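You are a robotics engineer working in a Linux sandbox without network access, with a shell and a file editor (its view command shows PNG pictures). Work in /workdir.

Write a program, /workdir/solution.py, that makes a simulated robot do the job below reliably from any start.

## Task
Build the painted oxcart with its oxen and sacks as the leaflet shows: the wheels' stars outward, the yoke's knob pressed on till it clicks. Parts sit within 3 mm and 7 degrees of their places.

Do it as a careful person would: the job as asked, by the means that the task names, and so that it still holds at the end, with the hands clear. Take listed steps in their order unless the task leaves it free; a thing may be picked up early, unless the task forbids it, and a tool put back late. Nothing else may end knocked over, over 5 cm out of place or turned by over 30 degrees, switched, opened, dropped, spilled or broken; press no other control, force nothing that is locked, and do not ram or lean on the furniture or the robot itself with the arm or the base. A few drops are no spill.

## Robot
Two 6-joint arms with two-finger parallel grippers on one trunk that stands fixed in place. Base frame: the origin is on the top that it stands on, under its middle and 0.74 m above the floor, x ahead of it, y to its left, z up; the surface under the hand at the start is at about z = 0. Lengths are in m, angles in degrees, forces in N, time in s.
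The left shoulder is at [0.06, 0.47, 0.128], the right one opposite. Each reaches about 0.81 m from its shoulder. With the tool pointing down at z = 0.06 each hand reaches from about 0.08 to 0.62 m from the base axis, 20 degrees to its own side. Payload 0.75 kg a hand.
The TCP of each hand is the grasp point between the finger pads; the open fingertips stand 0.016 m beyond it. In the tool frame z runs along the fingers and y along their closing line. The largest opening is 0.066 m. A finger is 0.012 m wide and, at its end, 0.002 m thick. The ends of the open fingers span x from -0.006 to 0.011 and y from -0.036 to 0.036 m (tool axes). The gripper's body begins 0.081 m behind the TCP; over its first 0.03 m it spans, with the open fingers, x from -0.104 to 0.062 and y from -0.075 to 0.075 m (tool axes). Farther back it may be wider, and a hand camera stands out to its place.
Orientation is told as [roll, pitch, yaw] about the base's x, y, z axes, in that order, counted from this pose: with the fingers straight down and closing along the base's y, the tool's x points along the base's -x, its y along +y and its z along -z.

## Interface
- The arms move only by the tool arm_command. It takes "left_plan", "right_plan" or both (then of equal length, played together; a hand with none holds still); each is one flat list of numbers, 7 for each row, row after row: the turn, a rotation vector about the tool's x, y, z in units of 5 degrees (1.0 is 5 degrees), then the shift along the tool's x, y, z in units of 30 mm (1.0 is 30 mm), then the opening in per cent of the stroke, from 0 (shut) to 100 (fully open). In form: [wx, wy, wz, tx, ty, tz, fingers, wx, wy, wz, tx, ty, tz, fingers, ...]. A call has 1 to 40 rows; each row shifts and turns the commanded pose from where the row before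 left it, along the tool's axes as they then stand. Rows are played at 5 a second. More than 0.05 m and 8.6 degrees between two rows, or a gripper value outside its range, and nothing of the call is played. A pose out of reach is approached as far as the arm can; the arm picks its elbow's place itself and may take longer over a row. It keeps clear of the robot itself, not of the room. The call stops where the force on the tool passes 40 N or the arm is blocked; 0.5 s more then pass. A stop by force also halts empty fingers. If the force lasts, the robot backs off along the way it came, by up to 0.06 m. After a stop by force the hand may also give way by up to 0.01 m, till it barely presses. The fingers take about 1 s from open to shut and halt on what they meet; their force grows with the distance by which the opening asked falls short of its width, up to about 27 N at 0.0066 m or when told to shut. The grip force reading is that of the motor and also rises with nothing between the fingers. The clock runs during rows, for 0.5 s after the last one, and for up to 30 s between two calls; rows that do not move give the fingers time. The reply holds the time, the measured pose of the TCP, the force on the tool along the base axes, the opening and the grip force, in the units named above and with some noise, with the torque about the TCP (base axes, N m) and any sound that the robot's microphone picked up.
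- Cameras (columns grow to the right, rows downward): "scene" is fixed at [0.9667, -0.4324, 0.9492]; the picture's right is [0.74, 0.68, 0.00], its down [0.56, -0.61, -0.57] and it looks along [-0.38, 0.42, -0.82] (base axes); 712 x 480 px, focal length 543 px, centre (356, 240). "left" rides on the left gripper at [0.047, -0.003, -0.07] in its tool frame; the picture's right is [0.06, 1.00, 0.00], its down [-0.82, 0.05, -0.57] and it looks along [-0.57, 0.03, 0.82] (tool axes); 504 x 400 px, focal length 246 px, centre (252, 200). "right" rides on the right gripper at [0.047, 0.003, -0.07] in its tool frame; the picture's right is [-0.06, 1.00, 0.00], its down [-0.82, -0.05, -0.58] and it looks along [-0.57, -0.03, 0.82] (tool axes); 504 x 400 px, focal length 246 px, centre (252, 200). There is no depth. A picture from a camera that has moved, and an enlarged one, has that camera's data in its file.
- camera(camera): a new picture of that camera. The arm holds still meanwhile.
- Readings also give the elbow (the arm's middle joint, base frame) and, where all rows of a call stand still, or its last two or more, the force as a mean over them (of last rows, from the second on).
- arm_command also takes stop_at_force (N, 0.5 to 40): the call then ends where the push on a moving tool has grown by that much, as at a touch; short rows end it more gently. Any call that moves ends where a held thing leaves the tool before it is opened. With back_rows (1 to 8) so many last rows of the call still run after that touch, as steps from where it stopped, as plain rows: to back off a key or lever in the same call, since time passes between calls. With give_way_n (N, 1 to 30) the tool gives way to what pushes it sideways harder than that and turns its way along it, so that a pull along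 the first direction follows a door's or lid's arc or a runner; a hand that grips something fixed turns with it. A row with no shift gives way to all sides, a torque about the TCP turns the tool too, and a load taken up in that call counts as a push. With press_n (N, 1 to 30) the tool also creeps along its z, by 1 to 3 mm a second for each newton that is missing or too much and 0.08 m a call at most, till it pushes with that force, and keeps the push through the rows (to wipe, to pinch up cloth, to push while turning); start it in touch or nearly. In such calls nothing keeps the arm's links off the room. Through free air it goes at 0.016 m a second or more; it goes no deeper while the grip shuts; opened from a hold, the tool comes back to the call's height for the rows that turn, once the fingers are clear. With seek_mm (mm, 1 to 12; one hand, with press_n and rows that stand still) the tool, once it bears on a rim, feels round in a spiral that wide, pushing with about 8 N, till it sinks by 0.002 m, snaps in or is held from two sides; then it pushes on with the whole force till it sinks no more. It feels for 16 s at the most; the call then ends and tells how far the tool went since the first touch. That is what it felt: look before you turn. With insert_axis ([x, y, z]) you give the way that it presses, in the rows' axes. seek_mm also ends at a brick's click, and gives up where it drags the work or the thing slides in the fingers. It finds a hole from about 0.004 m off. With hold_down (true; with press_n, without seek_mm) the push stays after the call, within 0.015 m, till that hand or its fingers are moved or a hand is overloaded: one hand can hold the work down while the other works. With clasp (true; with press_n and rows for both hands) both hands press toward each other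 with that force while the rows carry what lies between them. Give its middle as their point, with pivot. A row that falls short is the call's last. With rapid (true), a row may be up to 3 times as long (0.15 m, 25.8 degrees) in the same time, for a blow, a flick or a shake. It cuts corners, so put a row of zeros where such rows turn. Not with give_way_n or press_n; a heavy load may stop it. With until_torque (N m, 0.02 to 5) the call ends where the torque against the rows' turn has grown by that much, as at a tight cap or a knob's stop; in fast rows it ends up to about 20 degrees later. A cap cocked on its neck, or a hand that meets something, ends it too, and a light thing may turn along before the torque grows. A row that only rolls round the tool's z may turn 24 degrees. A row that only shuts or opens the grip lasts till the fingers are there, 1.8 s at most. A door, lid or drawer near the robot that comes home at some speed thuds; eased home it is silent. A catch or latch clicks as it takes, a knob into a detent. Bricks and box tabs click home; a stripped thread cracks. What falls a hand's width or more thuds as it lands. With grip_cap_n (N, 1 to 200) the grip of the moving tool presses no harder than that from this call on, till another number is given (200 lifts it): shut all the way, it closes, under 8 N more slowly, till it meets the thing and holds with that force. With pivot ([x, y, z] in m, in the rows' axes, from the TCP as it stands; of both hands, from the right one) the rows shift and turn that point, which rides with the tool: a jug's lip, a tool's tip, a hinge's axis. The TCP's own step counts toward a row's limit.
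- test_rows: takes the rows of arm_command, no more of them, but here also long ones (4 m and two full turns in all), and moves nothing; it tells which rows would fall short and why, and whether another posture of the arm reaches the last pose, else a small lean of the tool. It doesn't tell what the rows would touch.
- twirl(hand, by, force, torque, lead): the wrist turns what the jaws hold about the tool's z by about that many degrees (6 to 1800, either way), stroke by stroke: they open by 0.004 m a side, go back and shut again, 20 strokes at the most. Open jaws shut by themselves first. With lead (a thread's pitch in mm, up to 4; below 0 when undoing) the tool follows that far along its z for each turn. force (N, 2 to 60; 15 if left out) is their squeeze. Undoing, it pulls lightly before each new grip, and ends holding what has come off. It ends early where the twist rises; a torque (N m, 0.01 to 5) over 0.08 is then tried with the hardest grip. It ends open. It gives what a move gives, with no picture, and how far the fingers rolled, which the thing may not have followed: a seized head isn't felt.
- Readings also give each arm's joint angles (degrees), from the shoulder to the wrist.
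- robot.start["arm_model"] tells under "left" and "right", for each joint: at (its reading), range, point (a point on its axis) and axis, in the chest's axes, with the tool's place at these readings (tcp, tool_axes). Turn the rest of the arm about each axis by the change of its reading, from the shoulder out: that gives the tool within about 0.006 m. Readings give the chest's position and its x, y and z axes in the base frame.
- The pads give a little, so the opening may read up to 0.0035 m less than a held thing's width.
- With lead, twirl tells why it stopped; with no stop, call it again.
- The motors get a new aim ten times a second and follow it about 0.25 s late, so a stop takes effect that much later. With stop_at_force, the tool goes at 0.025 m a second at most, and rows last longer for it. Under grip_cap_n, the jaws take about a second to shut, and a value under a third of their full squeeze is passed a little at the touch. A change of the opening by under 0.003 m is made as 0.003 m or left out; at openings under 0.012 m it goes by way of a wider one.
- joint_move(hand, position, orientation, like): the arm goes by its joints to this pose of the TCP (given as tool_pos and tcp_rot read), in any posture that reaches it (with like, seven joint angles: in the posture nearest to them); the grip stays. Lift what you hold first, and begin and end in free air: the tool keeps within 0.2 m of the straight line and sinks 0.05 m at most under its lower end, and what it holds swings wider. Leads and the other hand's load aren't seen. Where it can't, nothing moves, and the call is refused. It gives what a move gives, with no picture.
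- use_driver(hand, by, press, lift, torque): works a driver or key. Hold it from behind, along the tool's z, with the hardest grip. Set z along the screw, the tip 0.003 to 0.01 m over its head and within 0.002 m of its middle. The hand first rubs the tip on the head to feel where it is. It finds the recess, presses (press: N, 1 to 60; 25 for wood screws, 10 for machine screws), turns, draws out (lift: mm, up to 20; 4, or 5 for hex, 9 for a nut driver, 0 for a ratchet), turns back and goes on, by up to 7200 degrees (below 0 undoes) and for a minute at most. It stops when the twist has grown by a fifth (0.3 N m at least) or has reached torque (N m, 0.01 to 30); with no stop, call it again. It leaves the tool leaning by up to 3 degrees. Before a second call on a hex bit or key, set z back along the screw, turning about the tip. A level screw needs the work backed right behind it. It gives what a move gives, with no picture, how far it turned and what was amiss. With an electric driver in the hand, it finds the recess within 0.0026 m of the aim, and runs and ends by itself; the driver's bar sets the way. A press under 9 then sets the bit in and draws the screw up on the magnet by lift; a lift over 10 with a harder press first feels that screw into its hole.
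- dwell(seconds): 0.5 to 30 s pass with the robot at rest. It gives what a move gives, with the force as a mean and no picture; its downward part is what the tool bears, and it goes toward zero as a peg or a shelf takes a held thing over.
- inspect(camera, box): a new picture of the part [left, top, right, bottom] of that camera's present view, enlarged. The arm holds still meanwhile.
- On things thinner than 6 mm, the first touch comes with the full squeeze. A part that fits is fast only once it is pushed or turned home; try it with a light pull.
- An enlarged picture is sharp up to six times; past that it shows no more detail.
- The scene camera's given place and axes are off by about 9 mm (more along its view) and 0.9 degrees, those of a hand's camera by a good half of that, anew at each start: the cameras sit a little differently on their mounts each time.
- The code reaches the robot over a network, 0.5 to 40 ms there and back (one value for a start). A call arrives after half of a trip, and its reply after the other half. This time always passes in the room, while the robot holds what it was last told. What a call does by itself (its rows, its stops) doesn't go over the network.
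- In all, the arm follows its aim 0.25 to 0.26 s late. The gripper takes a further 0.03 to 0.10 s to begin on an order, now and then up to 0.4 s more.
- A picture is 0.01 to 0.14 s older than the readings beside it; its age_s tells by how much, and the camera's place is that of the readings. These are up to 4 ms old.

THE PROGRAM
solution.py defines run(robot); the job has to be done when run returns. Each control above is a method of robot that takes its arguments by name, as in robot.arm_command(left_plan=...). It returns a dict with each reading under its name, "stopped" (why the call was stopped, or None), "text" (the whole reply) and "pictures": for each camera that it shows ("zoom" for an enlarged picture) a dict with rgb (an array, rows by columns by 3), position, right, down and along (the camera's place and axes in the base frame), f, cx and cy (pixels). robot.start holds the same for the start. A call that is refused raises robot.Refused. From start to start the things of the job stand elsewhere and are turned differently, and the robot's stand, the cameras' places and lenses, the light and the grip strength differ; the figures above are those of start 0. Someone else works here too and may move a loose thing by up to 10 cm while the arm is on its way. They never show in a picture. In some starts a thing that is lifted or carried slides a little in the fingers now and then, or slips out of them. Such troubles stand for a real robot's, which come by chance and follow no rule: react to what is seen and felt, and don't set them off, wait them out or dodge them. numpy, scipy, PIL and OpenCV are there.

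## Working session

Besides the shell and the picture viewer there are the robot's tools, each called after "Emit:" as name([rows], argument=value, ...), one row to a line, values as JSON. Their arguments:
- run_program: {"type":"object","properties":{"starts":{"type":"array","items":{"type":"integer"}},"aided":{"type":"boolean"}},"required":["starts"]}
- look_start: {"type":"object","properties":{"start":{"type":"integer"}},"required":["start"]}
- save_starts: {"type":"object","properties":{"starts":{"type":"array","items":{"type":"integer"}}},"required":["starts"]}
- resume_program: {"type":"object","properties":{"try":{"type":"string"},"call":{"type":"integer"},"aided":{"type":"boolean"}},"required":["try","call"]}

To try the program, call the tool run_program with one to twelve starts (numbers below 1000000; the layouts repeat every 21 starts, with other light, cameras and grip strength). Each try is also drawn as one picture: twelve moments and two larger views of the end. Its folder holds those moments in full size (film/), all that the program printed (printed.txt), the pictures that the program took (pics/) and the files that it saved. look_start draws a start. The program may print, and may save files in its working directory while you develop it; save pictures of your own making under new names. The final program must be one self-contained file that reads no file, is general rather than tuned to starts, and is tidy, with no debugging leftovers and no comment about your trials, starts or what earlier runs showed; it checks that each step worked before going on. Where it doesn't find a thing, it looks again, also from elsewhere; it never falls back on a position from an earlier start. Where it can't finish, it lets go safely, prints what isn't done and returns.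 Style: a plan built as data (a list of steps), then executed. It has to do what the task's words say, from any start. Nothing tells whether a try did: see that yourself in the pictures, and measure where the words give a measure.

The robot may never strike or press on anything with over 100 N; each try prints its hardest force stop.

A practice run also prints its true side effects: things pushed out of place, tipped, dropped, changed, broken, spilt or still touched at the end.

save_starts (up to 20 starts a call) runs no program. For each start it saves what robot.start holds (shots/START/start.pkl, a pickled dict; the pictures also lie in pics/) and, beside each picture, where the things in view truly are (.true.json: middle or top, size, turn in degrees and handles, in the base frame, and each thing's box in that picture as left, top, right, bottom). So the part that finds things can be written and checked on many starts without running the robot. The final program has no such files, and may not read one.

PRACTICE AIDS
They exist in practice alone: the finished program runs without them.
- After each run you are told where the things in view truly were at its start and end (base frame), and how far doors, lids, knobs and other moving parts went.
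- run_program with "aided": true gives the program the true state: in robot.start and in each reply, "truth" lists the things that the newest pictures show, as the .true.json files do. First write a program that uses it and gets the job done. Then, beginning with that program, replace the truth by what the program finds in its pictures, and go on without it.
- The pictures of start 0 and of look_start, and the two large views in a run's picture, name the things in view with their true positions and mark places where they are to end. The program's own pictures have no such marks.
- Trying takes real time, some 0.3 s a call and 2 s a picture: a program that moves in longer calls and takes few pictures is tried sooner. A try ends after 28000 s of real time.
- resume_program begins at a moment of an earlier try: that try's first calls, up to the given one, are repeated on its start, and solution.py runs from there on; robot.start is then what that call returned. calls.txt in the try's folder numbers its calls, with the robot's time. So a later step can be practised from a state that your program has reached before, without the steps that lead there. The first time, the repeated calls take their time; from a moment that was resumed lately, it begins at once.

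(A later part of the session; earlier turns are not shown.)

```bash
cd /workdir && cat > dev.py <<'E'
import json,glob,cv2,numpy as np,os,pickle
def loadpic(f):
    d=json.load(open(f[:-4]+'.json'))
    for k in('position','right','down','along'): d[k]=np.array(d[k])
    d['rgb']=cv2.imread(f)[:,:,::-1].copy(); d['file']=f
    return d
def proj(p,X):
    d=np.array(X,float)-p['position']; z=d@p['along']
    return np.stack([p['cx']+p['f']*(d@p['right'])/z,p['cy']+p['f']*(d@p['down'])/z],-1)
def stitch(run,k=6):
    full=loadpic(sorted(glob.glob(f'{run}/pics/*_scene.png'))[-1])
    S=cv2.resize(full['rgb'],None,fx=k,fy=k,interpolation=cv2.INTER_CUBIC)
    out=dict(full); out.update(f=full['f']*k,cx=full['cx']*k,cy=full['cy']*k)
    for f in sorted(glob.glob(f'{run}/pics/*_zoom.png'))[::-1]:
        z=loadpic(f)
        if np.linalg.norm(z['position']-full['position'])>0.01: continue
        s=out['f']/z['f']
        M=np.array([[s,0,out['cx']-s*z['cx']+0.5*(s-1)],[0,s,out['cy']-s*z['cy']+0.5*(s-1)]])
        cv2.warpAffine(z['rgb'],M,S.shape[1::-1],dst=S,borderMode=cv2.BORDER_TRANSPARENT)
    out['rgb']=S
    return out
def crop(p,X,r,size=480):
    u=proj(p,X); d=(np.array(X)-p['position'])@p['along']; h=r*p['f']/d
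    s=size/(2*h)
    M=np.array([[s,0,size/2-s*u[0]],[0,s,size/2-s*u[1]]])
    return cv2.warpAffine(p['rgb'],M,(size,size),flags=cv2.INTER_CUBIC)
def save(f,rgb,g=1.0):
    if g!=1: rgb=(255*(rgb/255.)**g).astype(np.uint8)
    cv2.imwrite(f,np.ascontiguousarray(rgb[:,:,::-1]))
def sheet(ims,cols):
    h=max(i.shape[0] for i in ims);w=max(i.shape[1] for i in ims)
    rows=(len(ims)+cols-1)//cols
    S=np.zeros((rows*h,cols*w,3),np.uint8)
    for k,i in enumerate(ims): S[k//cols*h:k//cols*h+i.shape[0],k%cols*w:k%cols*w+i.shape[1]]=i
    return S
E
python3 -c "
from dev import *
p=stitch('runs/004_start18')
save('tmp/a.png',p['rgb'][220*6:450*6,90*6:400*6][:1300],0.8)
save('tmp/b.png',p['rgb'][140*6:320*6,280*6:560*6],0.8)
"
```

```text
(no output)
```

View /workdir/tmp/a.png

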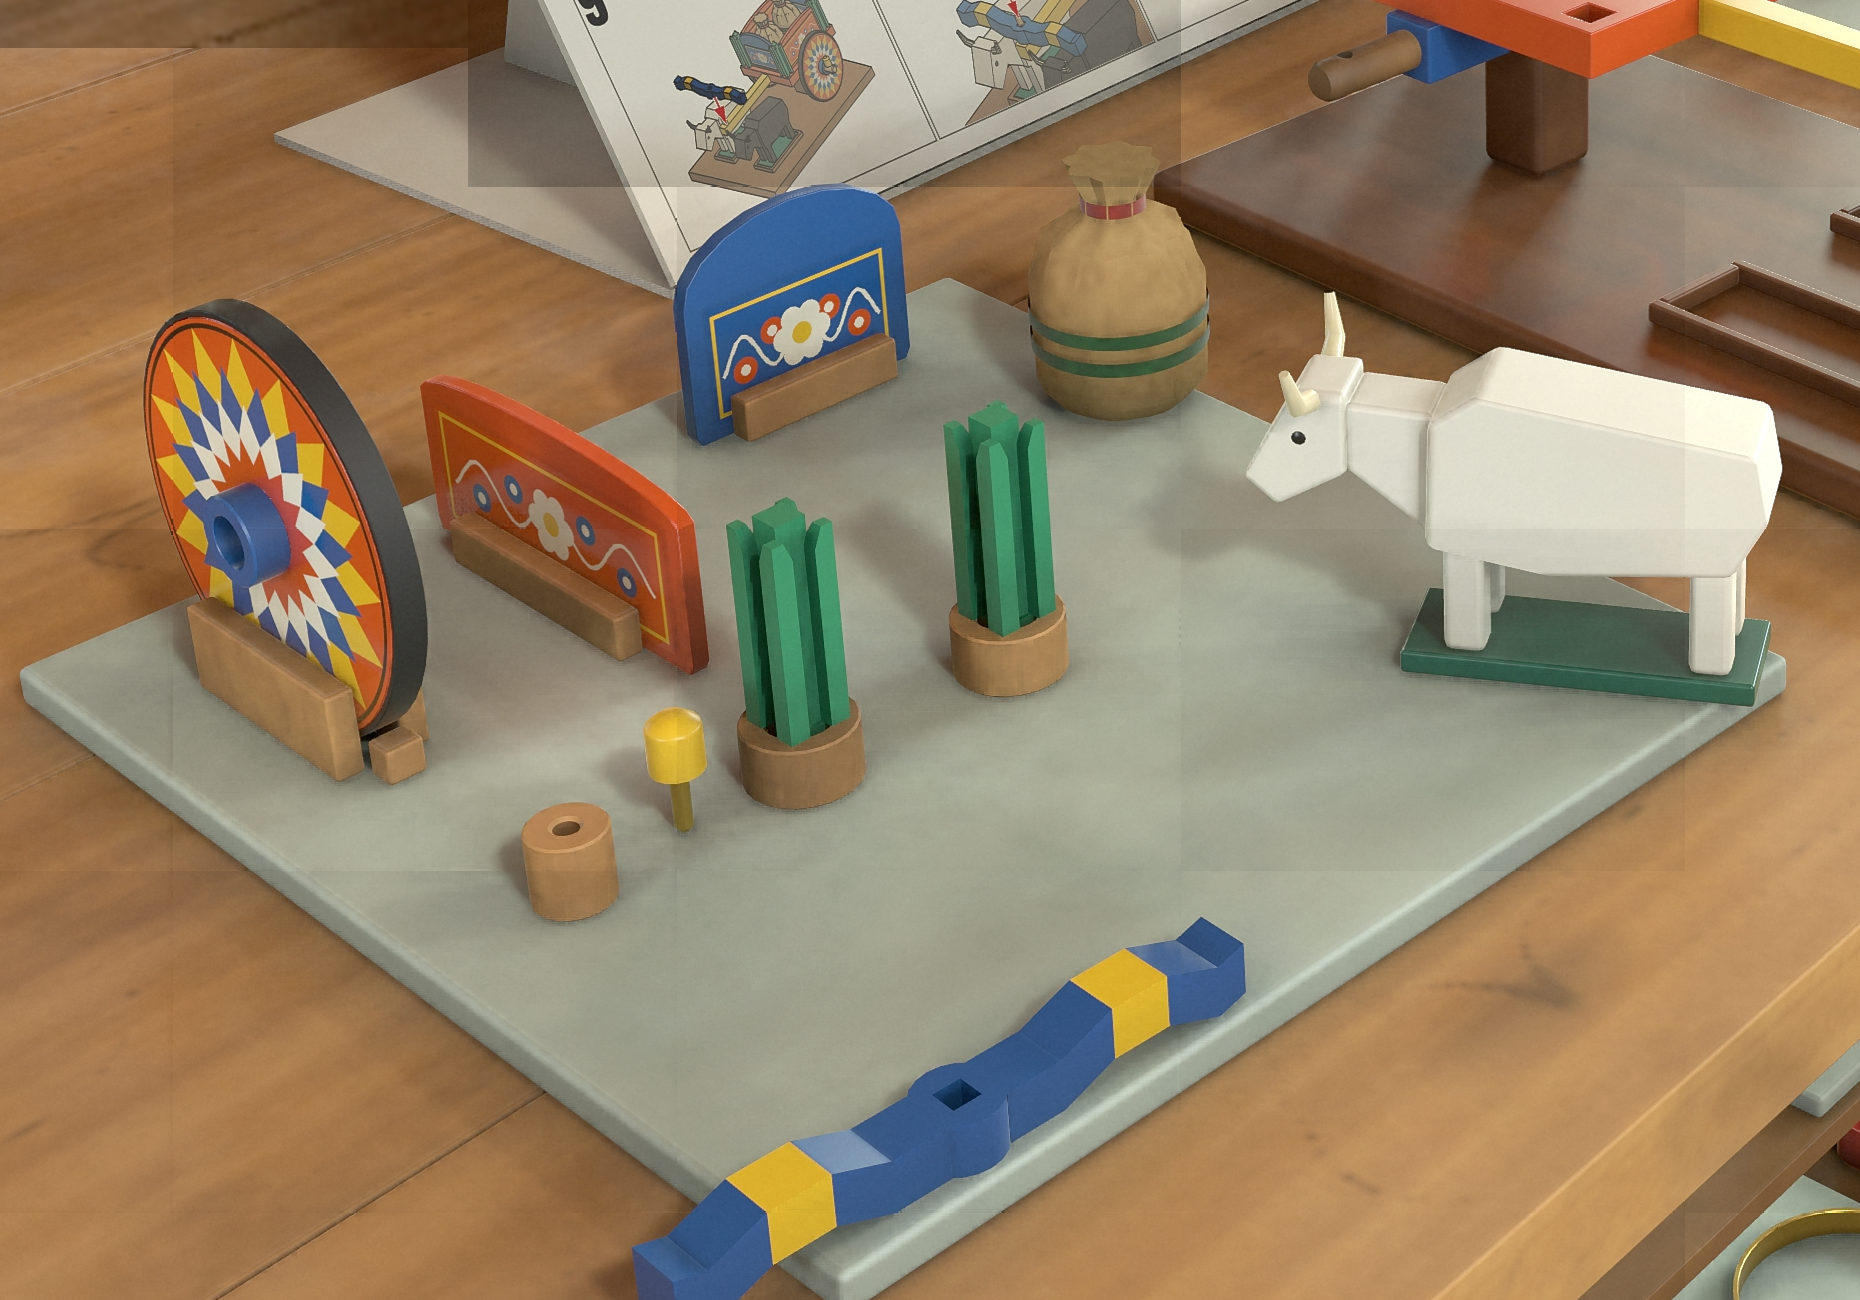

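View /workdir/tmp/b.png

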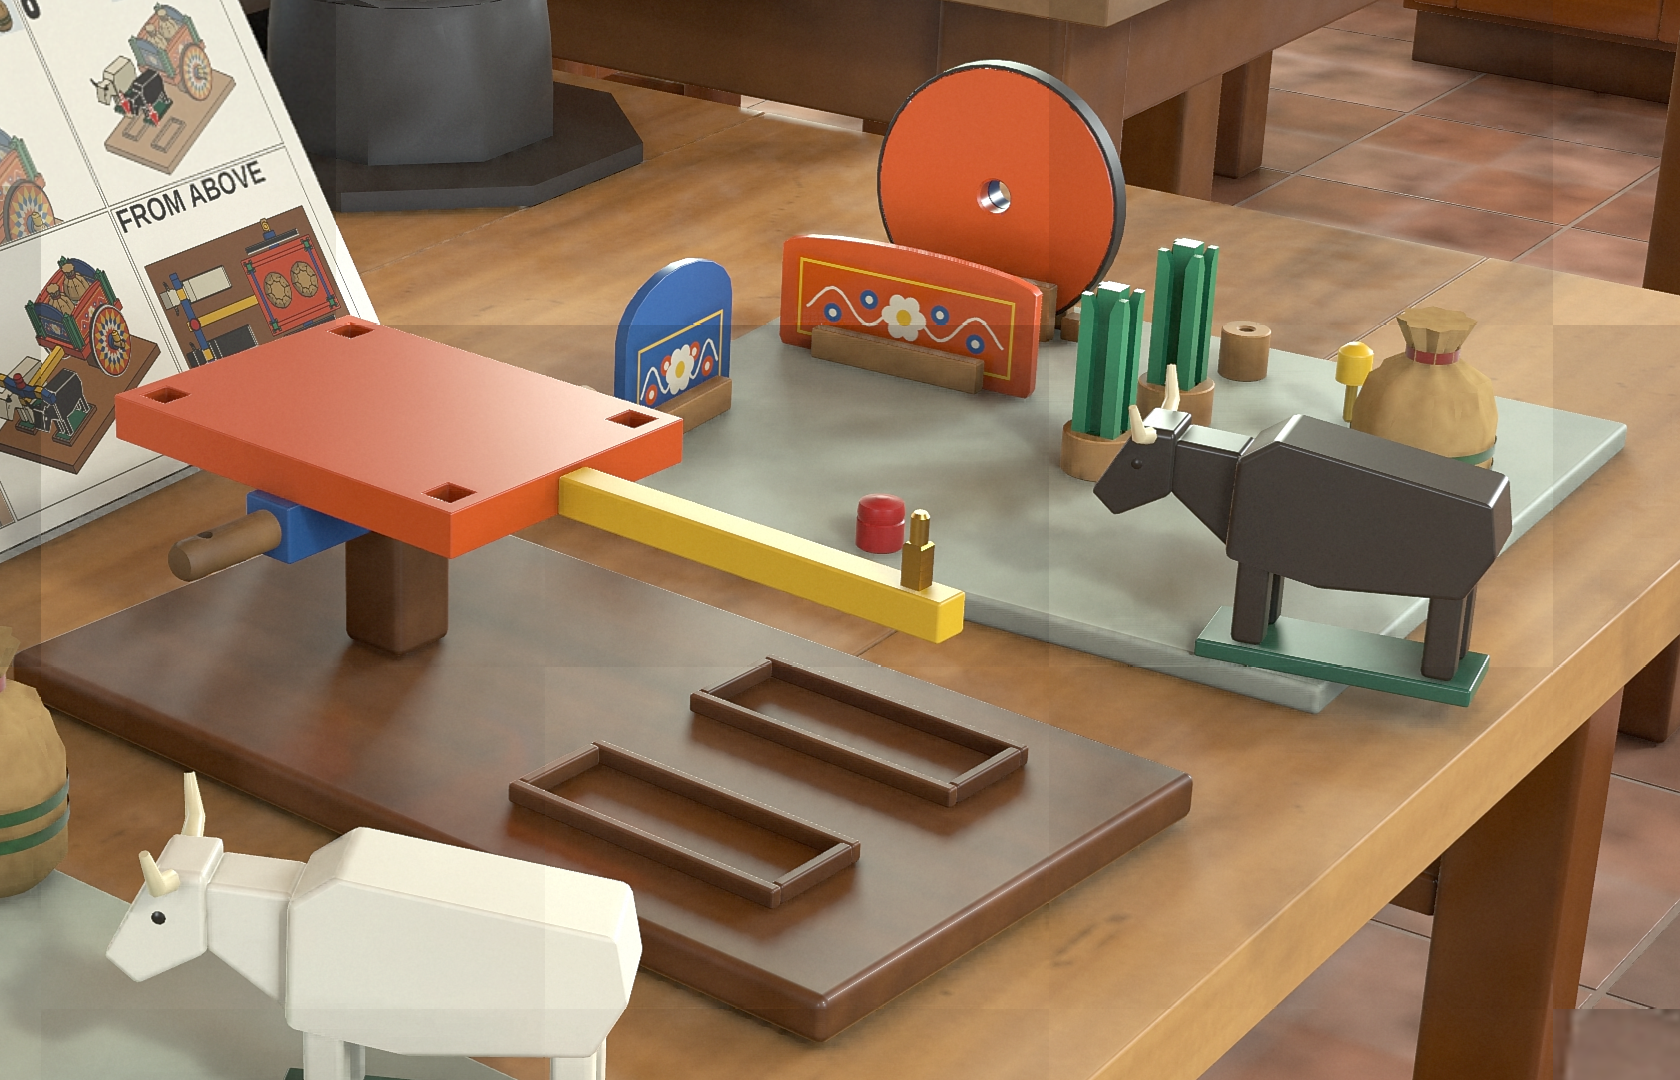

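```bash
cd /workdir && python3 -c "
from dev import *
p=stitch('runs/004_start3')
save('tmp/a.png',p['rgb'][150*6:330*6,245*6:480*6],0.8)
p=stitch('runs/004_start0')
save('tmp/b.png',p['rgb'][100*6:300*6,245*6:490*6],0.8)
"
```

```text
(no output)
```

View /workdir/tmp/a.png

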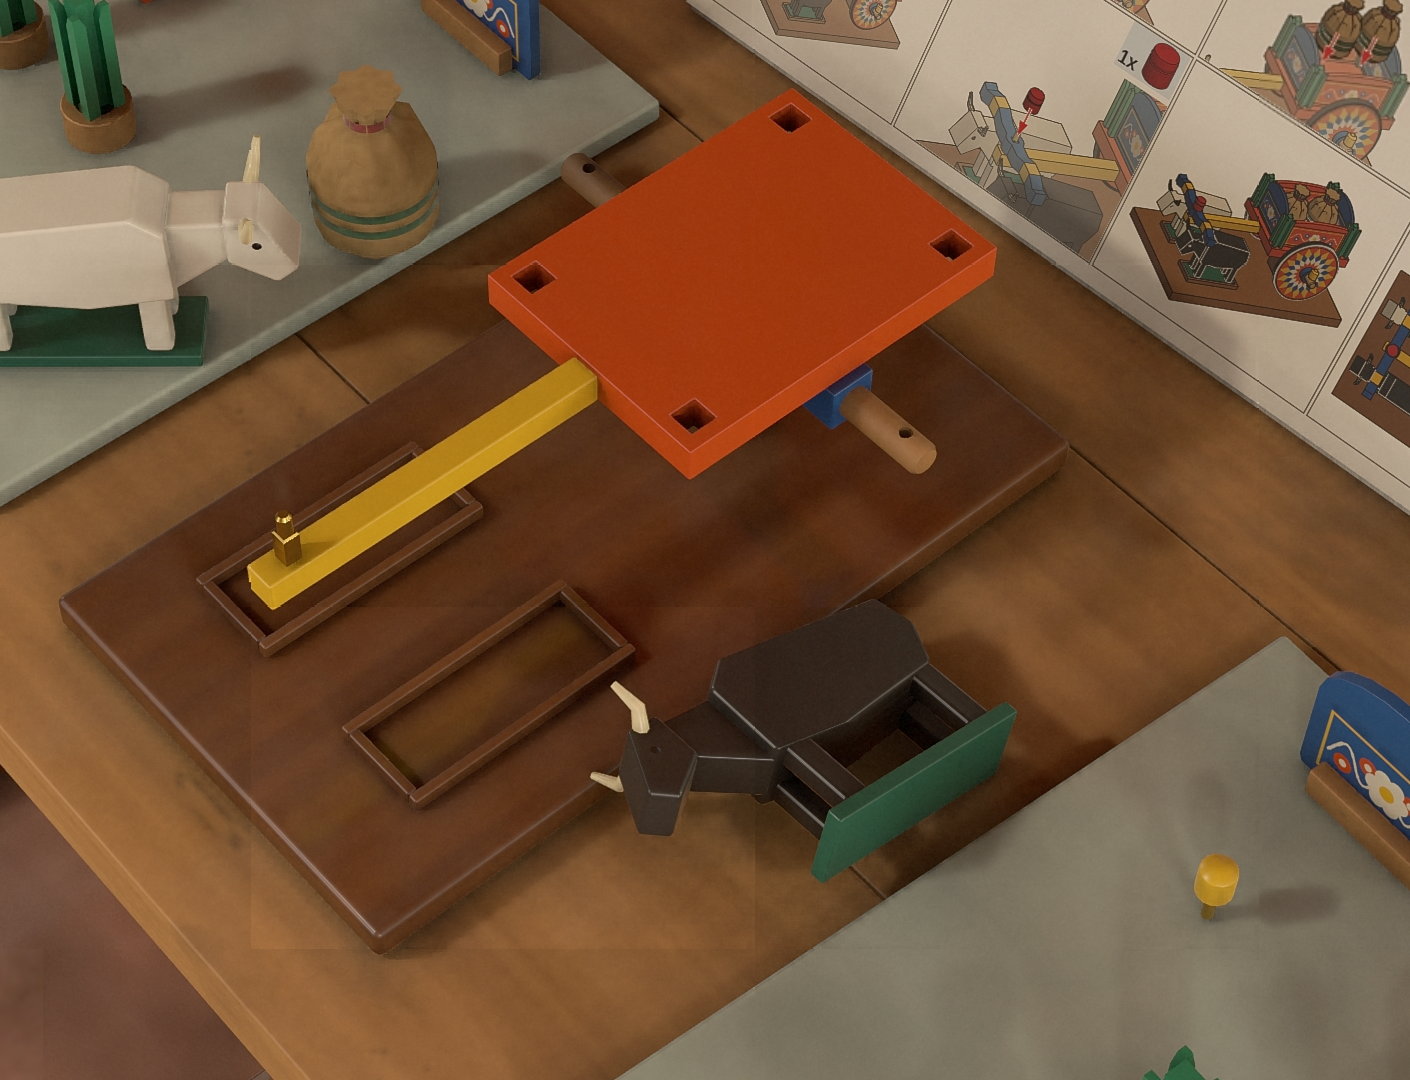

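View /workdir/tmp/b.png

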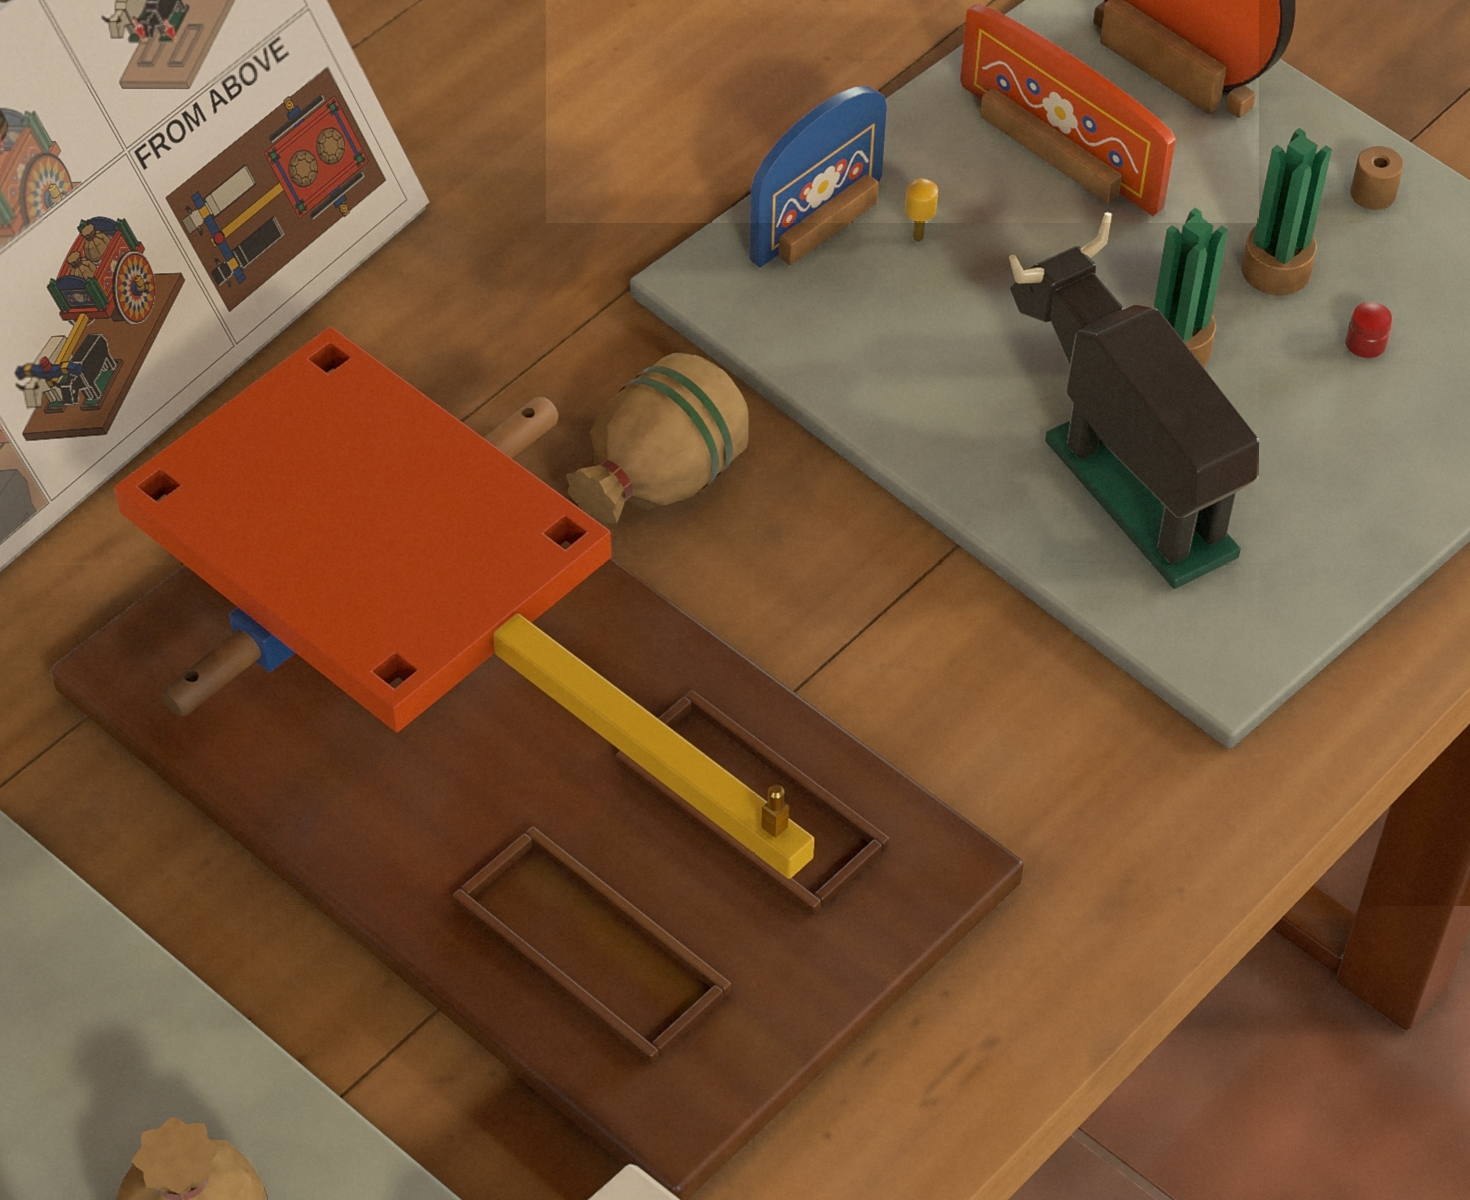

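```bash
cd /workdir && cat > tmp/ba.py <<'E'
import sys; sys.path.insert(0,'/workdir')
from dev import *
from scipy.optimize import least_squares
from scipy.spatial.transform import Rotation as Rot
P=dict(x0=-0.135,x1=0.0,dy=0.05,dz=0.09,dzb=0.076,hx0=-0.125,hx1=-0.01,hy=0.04,pz=0.012,px=0.135,py=0.006,pzt=0.09,pzb=0.077,pinx=0.125,pinz=.111,ax=-0.065,ay=0.08,az=0.07,fx0=0.03,fx1=0.12,fy0=0.02,fy1=0.06,fz=0.017)
def pts(p):
    class O:pass
    o=O();o.__dict__.update(p)
    D={}
    for s,n in((1,'L'),(-1,'R')):
        D['dF'+n]=(o.x1,s*o.dy,o.dz);D['dR'+n]=(o.x0,s*o.dy,o.dz);D['dFb'+n]=(o.x1,s*o.dy,o.dzb)
        D['hF'+n]=(o.hx1,s*o.hy,o.dz);D['hR'+n]=(o.hx0,s*o.hy,o.dz)
        D['bF'+n]=(.1543,s*.0893,o.pz);D['bR'+n]=(-.1543,s*.0893,o.pz)
        D['pt'+n]=(o.px,s*o.py,o.pzt);D['pb'+n]=(o.px,s*o.py,o.pzb);D['pr'+n]=(o.x1,s*o.py,o.pzt)
        D['a'+n]=(o.ax,s*o.ay,o.az)
        D['fFi'+n]=(o.fx1,s*o.fy0,o.fz);D['fFo'+n]=(o.fx1,s*o.fy1,o.fz);D['fRi'+n]=(o.fx0,s*o.fy0,o.fz);D['fRo'+n]=(o.fx0,s*o.fy1,o.fz)
    D['pin']=(o.pinx,0,o.pinz)
    return D
V={3:((1470,900),(0.505,-0.018,1),dict(dFR=(490,275),dRR=(793,88),dRL=(996,247),dFL=(692,452),dFbL=(690,478),hFR=(533,277),hRR=(790,117),hRL=(950,245),hFL=(693,416),bFR=(60,600),bFL=(378,935),bRL=(1068,443),ptR=(248,566),ptL=(274,587),pbL=(276,609),prR=(575,358),prL=(599,378),pin=(284,515),aL=(906,433),aR=(589,168),fFiL=(343,729),fFoL=(416,803),fRoL=(635,648),fRiL=(562,580))),
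0:((1470,600),(0.479,0.026,-1),dict(dRR=(116,487),dRL=(333,326),dFL=(611,533),dFR=(396,707),dFbR=(397,733),hRR=(159,486),hRL=(329,357),hFL=(565,533),hFR=(394,670),bRR=(52,668),bFL=(1022,860),ptR=(791,857),ptL=(814,838),pbR=(791,879),prR=(494,631),prL=(516,614),pin=(776,790),aR=(192,677),aL=(528,412),fRoR=(453,891),fRiR=(531,827),fFiR=(731,986),fFoR=(654,1054))),
18:((1680,840),(0.494,-0.004,-5),dict(dRR=(116,394),dRL=(353,314),dFL=(683,419),dFR=(451,513),dFbR=(450,559),hRR=(163,396),hRL=(348,330),hFL=(633,419),hFR=(449,493),bFR=(823,995),bFL=(1192,773),ptR=(941,604),ptL=(965,592),pbR=(940,643),prR=(560,474),prL=(584,465),pin=(920,511),aR=(207,535),fRoR=(510,782),fRiR=(596,742),fFiR=(860,846),fFoR=(778,890)))}
C={s:stitch(f'runs/004_start{s}') for s in V}
def cam(s,c):
    p=dict(C[s]);R=Rot.from_rotvec(c[:3]).as_matrix()
    for k in('right','down','along'):p[k]=R@p[k]
    p['position']=p['position']+c[3:6];return p
def res(x):
    D=pts(dict(zip(P,x)));r=[]
    for i,(s,(off,b,o)) in enumerate(V.items()):
        c=x[len(P)+6*i:len(P)+6*i+6];p=cam(s,c)
        Rb=Rot.from_euler('z',b[2],degrees=True).as_matrix()
        for k,u in o.items(): r+=list(proj(p,Rb@D[k]+[b[0],b[1],0])-off-np.array(u)-0.5)
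        r+=list(c[:3]/0.02)+list(c[3:]/0.015)
    return np.array(r)
s=least_squares(res,list(P.values())+[0]*18,x_scale=0.01)
print(np.std(s.fun));print({k:round(v*1000,1) for k,v in zip(P,s.x.tolist())});print(s.x[len(P):].reshape(3,6).round(4))
for i,k in enumerate(V): pickle.dump(cam(k,s.x[len(P)+6*i:len(P)+6*i+6]),open(f'tmp/st{k}.pkl','wb'))
E
python3 tmp/ba.py; ls -la --time-style=full-iso runs/004_start*/pics/000_scene.png runs/004_start*/film.png; free -g; which gcc g++ cc; python3 -c "import numba" ; python3 -c "import mujoco"; python3 -c "import matplotlib; print('mpl')"; python3 -V
```

```text
1.1000143323704015
{'x0': -147.2, 'x1': -8.7, 'dy': 52.0, 'dz': 80.5, 'dzb': 66.6, 'hx0': -137.1, 'hx1': -19.7, 'hy': 41.1, 'pz': 4.4, 'px': 125.8, 'py': 5.6, 'pzt': 78.6, 'pzb': 67.1, 'pinx': 113.6, 'pinz': 100.0, 'ax': -77.8, 'ay': 81.8, 'az': 63.1, 'fx0': 21.7, 'fx1': 116.2, 'fy0': 21.2, 'fy1': 59.0, 'fz': 8.6}
[[-0.0072  0.0009 -0.0071 -0.0061  0.0265  0.0003]
 [ 0.0008 -0.017  -0.011  -0.0115 -0.0171  0.0036]
 [ 0.0023 -0.016   0.0073 -0.0052 -0.0072 -0.0039]]
-rw-r--r-- 1 agent agent 1283407 1970-01-01 00:00:00.000000000 +0000 runs/004_start0/film.png
-rw-r--r-- 1 agent agent  527966 1970-01-01 00:00:00.000000000 +0000 runs/004_start0/pics/000_scene.png
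-rw-r--r-- 1 agent agent 1278670 1970-01-01 00:00:00.000000000 +0000 runs/004_start18/film.png
-rw-r--r-- 1 agent agent  567950 1970-01-01 00:00:00.000000000 +0000 runs/004_start18/pics/000_scene.png
-rw-r--r-- 1 agent agent 1269982 1970-01-01 00:00:00.000000000 +0000 runs/004_start3/film.png
-rw-r--r-- 1 agent agent  532755 1970-01-01 00:00:00.000000000 +0000 runs/004_start3/pics/000_scene.png
               total        used        free      shared  buff/cache   available
Mem:               3           0           3           0           0           3
Swap:              0           0           0
Python 3.13.15which: no gcc in (/usr/local/sbin:/usr/local/bin:/usr/sbin:/usr/bin:/sbin:/bin)
which: no g++ in (/usr/local/sbin:/usr/local/bin:/usr/sbin:/usr/bin:/sbin:/bin)
which: no cc in (/usr/local/sbin:/usr/local/bin:/usr/sbin:/usr/bin:/sbin:/bin)
Traceback (most recent call last):
  File "<string>", line 1, in <module>
    import numba
ModuleNotFoundError: No module named 'numba'
Traceback (most recent call last):
  File "<string>", line 1, in <module>
    import matplotlib; print('mpl')
    ^^^^^^^^^^^^^^^^^
ModuleNotFoundError: No module named 'matplotlib'
```

```bash
mkdir -p /workdir/src && cd /workdir && cat > src/a_geom.py <<'E'
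import itertools
import time

import cv2
import numpy as np
from scipy import ndimage
from scipy.spatial import ConvexHull
from scipy.spatial.transform import Rotation

MM = 0.001
DEG = np.pi / 180
EX, EY, EZ = np.eye(3)
SIDE = {"left": 1, "right": -1}
OTHER = {"left": "right", "right": "left"}


# ---------------------------------------------------------------- rigid motions

def unit(v):
    v = np.asarray(v, float)
    return v / np.maximum(np.linalg.norm(v, axis=-1, keepdims=True), 1e-12)


def norm(v):
    return np.linalg.norm(v, axis=-1)


def rot(vector):
    """Rotation matrix of a rotation vector (radians)."""
    return cv2.Rodrigues(np.asarray(vector, float))[0]


def rotvec(matrix):
    return Rotation.from_matrix(matrix).as_rotvec()


def pose(position=(0, 0, 0), rotation=None):
    out = np.eye(4)
    out[:3, 3] = position
    if rotation is not None:
        out[:3, :3] = rotation
    return out


def flat_pose(x, y, z, yaw=0.0):
    return pose((x, y, z), rot(EZ * yaw))


def inv(t):
    return pose(-t[:3, :3].T @ t[:3, 3], t[:3, :3].T)


def carry(t, points):
    return np.asarray(points, float) @ t[:3, :3].T + t[:3, 3]


def shifted(t, by):
    return pose(t[:3, 3] + by, t[:3, :3])


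def nudged(t, twist):
    """The pose turned about its own origin and shifted, both in base axes."""
    return pose(t[:3, 3] + twist[3:], rot(twist[:3]) @ t[:3, :3])


def twist_between(a, b):
    """The twist that nudges pose a to pose b."""
    return np.r_[rotvec(b[:3, :3] @ a[:3, :3].T), b[:3, 3] - a[:3, 3]]


def gap_between(a, b):
    twist = twist_between(a, b)
    return norm(twist[3:]), norm(twist[:3])


def yaw_of(t):
    return np.arctan2(t[1, 0], t[0, 0])


def wrap(angle):
    return (angle + np.pi) % (2 * np.pi) - np.pi


def line(a, b, step, turn):
    """Poses from a (left out) to b, no farther apart than step and turn."""
    twist = twist_between(a, b)
    count = max(1, int(np.ceil(max(norm(twist[3:]) / step, norm(twist[:3]) / turn))))
    return [nudged(a, twist * (i + 1) / count) for i in range(count)]


def tool_rotation(closing, approach):
    z = unit(approach)
    y = unit(closing - z * (closing @ z))
    return np.stack([np.cross(y, z), y, z], 1)


# ---------------------------------------------------------------- arm kinematics

DOWN = np.diag([-1.0, 1.0, -1.0])
UPPER_ARM, UPPER_BEND, FOREARM, WRIST = 0.3059, 11.22 * DEG, 0.300, 0.1998
JOINT_LOW = np.array([-175, -104, 2, -175, -105, -175]) * DEG
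JOINT_HIGH = np.array([175, 70, 178, 175, 126, 175]) * DEG
FLANGE = np.array([[0.0, 0, 1], [0, 1, 0], [-1, 0, 0]])


def arm_frames(shoulder, q):
    """Tool pose, with each joint's axis and a point on it, for the joint angles q."""
    axes, points = [], []
    r, p = np.eye(3), np.array(shoulder, float)
    upper = UPPER_ARM * np.array([np.sin(UPPER_BEND), 0, np.cos(UPPER_BEND)])
    links = (0 * EX, upper, 0 * EX, FOREARM * EX, 0 * EX, WRIST * EX)
    for axis, angle, link in zip((EZ, EY, EY, EX, EY, EX), q, links):
        axes.append(r @ axis)
        points.append(p)
        r = r @ rot(axis * angle)
        p = p + r @ link
    return pose(p, r @ FLANGE), np.array(axes), np.array(points)


def jacobian(shoulder, q):
    tool, axes, points = arm_frames(shoulder, q)
    return np.vstack([axes.T, np.cross(axes, tool[:3, 3] - points).T])


def joints_for(shoulder, tools):
    """Joint angles (elbow up, wrist bent forward) and shoulder-wrist span for tool poses."""
    tools = np.asarray(tools)
    w = tools[..., :3, 3] - WRIST * tools[..., :3, 2] - shoulder
    span = norm(w)
    d = np.clip(span, 0.05, UPPER_ARM + FOREARM - 1e-6)
    q1 = np.arctan2(w[..., 1], w[..., 0])
    lift = np.arccos((UPPER_ARM ** 2 + d ** 2 - FOREARM ** 2) / (2 * UPPER_ARM * d))
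    inner = np.arccos((UPPER_ARM ** 2 + FOREARM ** 2 - d ** 2) / (2 * UPPER_ARM * FOREARM))
    q2 = np.arctan2(np.hypot(w[..., 0], w[..., 1]), w[..., 2]) - lift - UPPER_BEND
    q3 = np.pi / 2 - inner + UPPER_BEND
    s1, c1, s, c = np.sin(q1), np.cos(q1), np.sin(q2 + q3), np.cos(q2 + q3)
    fore = np.stack([np.stack([c1 * c, s1 * c, -s], -1), np.stack([-s1, c1, 0 * s], -1),
                     np.stack([c1 * s, s1 * s, c], -1)], -2)
    m = fore @ tools[..., :3, :3] @ FLANGE.T
    q4 = np.arctan2(m[..., 1, 0], -m[..., 2, 0])
    q5 = np.arccos(np.clip(m[..., 0, 0], -1, 1))
    q6 = np.arctan2(m[..., 0, 1], m[..., 0, 2])
    return np.stack([q1, q2, q3, q4, q5, q6], -1), span


def read_joints(reply, hand):
    """The reply's joint angles in the sense that arm_frames uses."""
    a = np.array(reply[hand + "_joint angles"])[[0, 1, 3, 4, 5, 6]] * DEG
    s = -SIDE[hand]
    return a * [s, 1, 1, s, 1, s] - [0, 0, np.pi / 2, 0, 0, 0]


def read_tool(reply, hand):
    turn = Rotation.from_euler("xyz", reply[hand + "_tcp_rot"], degrees=True).as_matrix()
    return pose(reply[hand + "_tool_pos"], turn @ DOWN)
E
sed -i 's/JOINT_LOW = np.array(\[-175, -104, 2,/JOINT_LOW = np.array([-175, -104, -88,/; s/\[175, 70, 178,/[175, 70, 88,/' src/a_geom.py
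python3 -c "
exec(open('src/a_geom.py').read())
import pickle
np.set_printoptions(precision=2,suppress=True,linewidth=200)
for s in (0,4,11,13,15):
  d=pickle.load(open(f'shots/{s}/start.pkl','rb'))
  for h in SIDE:
    sh=np.array(d['chest position'])+d['arm_model'][h]['point'][1]
    q=read_joints(d,h);T=read_tool(d,h)
    p=d['pictures'][h]; C=pose(p['position'],np.stack([p['right'],p['down'],p['along']],1)); M=inv(T)@C
    print(s,h,sh,twist_between(arm_frames(sh,q)[0],T)/([DEG]*3+[MM]*3),(joints_for(sh,T)[0]-q)/DEG,M[:3,3]/MM,rotvec(M[:3,:3])/DEG)
"

```

```text
0 left [0.06 0.47 0.13] [-0.   -0.06  0.12  0.22  0.14 -0.26] [ 0.02 -0.03  0.1   0.04 -0.1  -0.09] [ 47.99  -1.81 -69.78] [-28.1  -26.41  83.69]
0 right [ 0.06 -0.47  0.13] [-0.02 -0.02  0.    0.05  0.   -0.24] [ 0.01  0.    0.04 -0.03 -0.05  0.  ] [ 48.14   2.2  -70.64] [-26.9  -28.54  90.32]
4 left [0.06 0.47 0.13] [ 0.08  0.09  0.07 -0.32  0.08 -0.48] [-0.02  0.    0.09 -0.01  0.02 -0.1 ] [ 48.29  -1.59 -69.59] [-28.07 -26.43  83.57]
4 right [ 0.06 -0.47  0.13] [-0.01 -0.04  0.    0.09  0.57 -0.2 ] [ 0.04  0.14 -0.18 -0.04  0.04  0.02] [ 48.39   2.1  -70.4 ] [-26.88 -28.44  90.21]
11 left [0.06 0.47 0.13] [ 0.01 -0.03  0.1  -0.2  -0.22  0.09] [-0.06 -0.02  0.    0.02 -0.01 -0.16] [ 47.81  -1.24 -69.59] [-28.07 -26.56  83.7 ]
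11 right [ 0.06 -0.47  0.13] [-0.   -0.2   0.    0.43  0.09  0.64] [ 0.02 -0.05 -0.07 -0.   -0.08  0.02] [ 47.51   2.08 -69.89] [-26.84 -28.62  90.28]
13 left [0.06 0.47 0.13] [ 0.07  0.   -0.   -0.    0.19 -0.21] [-0.    0.01  0.03  0.04  0.02  0.  ] [ 48.51  -1.65 -69.6 ] [-28.06 -26.41  83.64]
13 right [ 0.06 -0.47  0.13] [-0.04 -0.1  -0.12  0.39 -0.2   0.06] [-0.    0.01 -0.03  0.03 -0.08  0.11] [ 48.09   2.48 -70.45] [-26.88 -28.42  90.22]
15 left [0.06 0.47 0.13] [ 0.08 -0.03  0.12 -0.57  0.34  0.17] [ 0.09 -0.08  0.07  0.03 -0.06 -0.03] [ 47.93  -1.52 -69.35] [-28.1  -26.48  83.6 ]
15 right [ 0.06 -0.47  0.13] [ 0.03 -0.09  0.    0.07  0.19 -0.26] [ 0.03 -0.03  0.1  -0.05 -0.15  0.02] [ 47.89   2.34 -70.7 ] [-26.79 -28.55  90.16]
```

```bash
cd /workdir && cat > src/x_util.py <<'E'

import pickle
np.set_printoptions(precision=2,suppress=True,linewidth=200)
SC=np.array([DEG]*3+[MM]*3)
class Simple:
    def __init__(s,robot):
        s.r=robot; s.last=robot.start; s.cmd={h:read_tool(robot.start,h) for h in SIDE}; s.grip={h:100 for h in SIDE}; s.log=[]
        s.sh={h:np.array([0.06,0.47*SIDE[h],0.128]) for h in SIDE}
    def rows(s,h,poses):
        out=[];a=s.cmd[h]
        for b in poses:
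            d=inv(a)@b; out+=list(rotvec(d[:3,:3])/(5*DEG))+list(d[:3,3]/0.03)+[s.grip[h]]; a=b
        return [float(v) for v in out]
    def go(s,h,T,step=0.03,**k):
        r=s.r.arm_command(**{h+'_plan':s.rows(h,line(s.cmd[h],T,step,7*DEG))},**k); s.cmd[h]=T; s.last=r
        s.log.append(('go',h,T,{a:b for a,b in r.items() if a!='pictures'})); return r
    def pic(s,h,box=None):
        r=s.r.camera(camera=h) if box is None else s.r.inspect(camera=h,box=box)
        s.log.append(('pic',h,box,r,{a:b for a,b in s.last.items() if a!='pictures'})); return r
    def dump(s): pickle.dump(s.log,open('log.pkl','wb'))
def aim(p,az,tilt,roll=0):
    return pose(p,rot(EZ*az*DEG)@rot(-EY*tilt*DEG)@DOWN@rot(EZ*roll*DEG))
E
cat > tmp/e1.py <<'E'
def run(robot):
    s=Simple(robot);h='left'
    t=time.time();print('wall',t)
    s.go('right',aim([0.3,-0.45,0.28],0,0))
    T=aim([0.42,0.08,0.2],-45,20)
    r=s.go(h,T);print(r.keys(),r['pictures'].keys(),time.time()-t)
    def show(tag,r): print(tag,r['t'],twist_between(T,read_tool(r,h))/SC,(read_joints(r,h)-joints_for(s.sh[h],s.cmd[h])[0])/DEG,r[h+'_wrist_force'],round(time.time()-t,2))
    show('arr',r);s.pic(h)
    for i in range(3): show('zero',s.go(h,T))
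    show('dwell',robot.dwell(seconds=3))
    for ax in (EX,EY,EZ):
        for k in (1,2,3,4,5,6,8,10,9,8,7,6,5,4,2,0):
            show(f'{ax}{k}',s.go(h,shifted(T,ax*k*MM)))
            if k%2==0: s.pic(h)
    for p,az,tl,ro in (([0.42,0.08,0.16],-45,20,0),([0.42,0.08,0.16],-45,40,0),([0.42,0.08,0.16],-45,0,0),([0.40,0.05,0.16],0,20,0),([0.44,0.08,0.16],-90,20,0),([0.44,0.05,0.14],-90,45,0),([0.40,0.02,0.14],0,45,0),([0.52,0.08,0.16],-45,45,0),([0.48,0.03,0.2],-45,45,170),([0.38,0.15,0.25],-45,0,0)):
        T=aim(p,az,tl,ro);show('pose',s.go(h,T));r=s.pic(h);s.pic('scene')
        print([x['name'] for x in r['truth']])
    T=aim([0.45,0.35,0.25],0,0);s.go(h,T);r=s.pic(h);print(r['truth'])
    T=aim([0.25,0.3,0.15],-45,0);s.go(h,T);
    for g in (100,60,30,10,0):
        s.grip[h]=g;r=s.go(h,T);print(g,r['t'],r['left_width'],r['left_grip_force']);s.pic(h);s.pic(h,[168,100,336,233])
    h='right'
    T=aim([0.5,-0.35,0.22],0,0);s.go(h,T);r=s.pic(h);print(r['truth'])
    s.dump();print('wall',time.time())
E
cat src/a_geom.py src/x_util.py tmp/e1.py > solution.py
```

```text
(no output)
```

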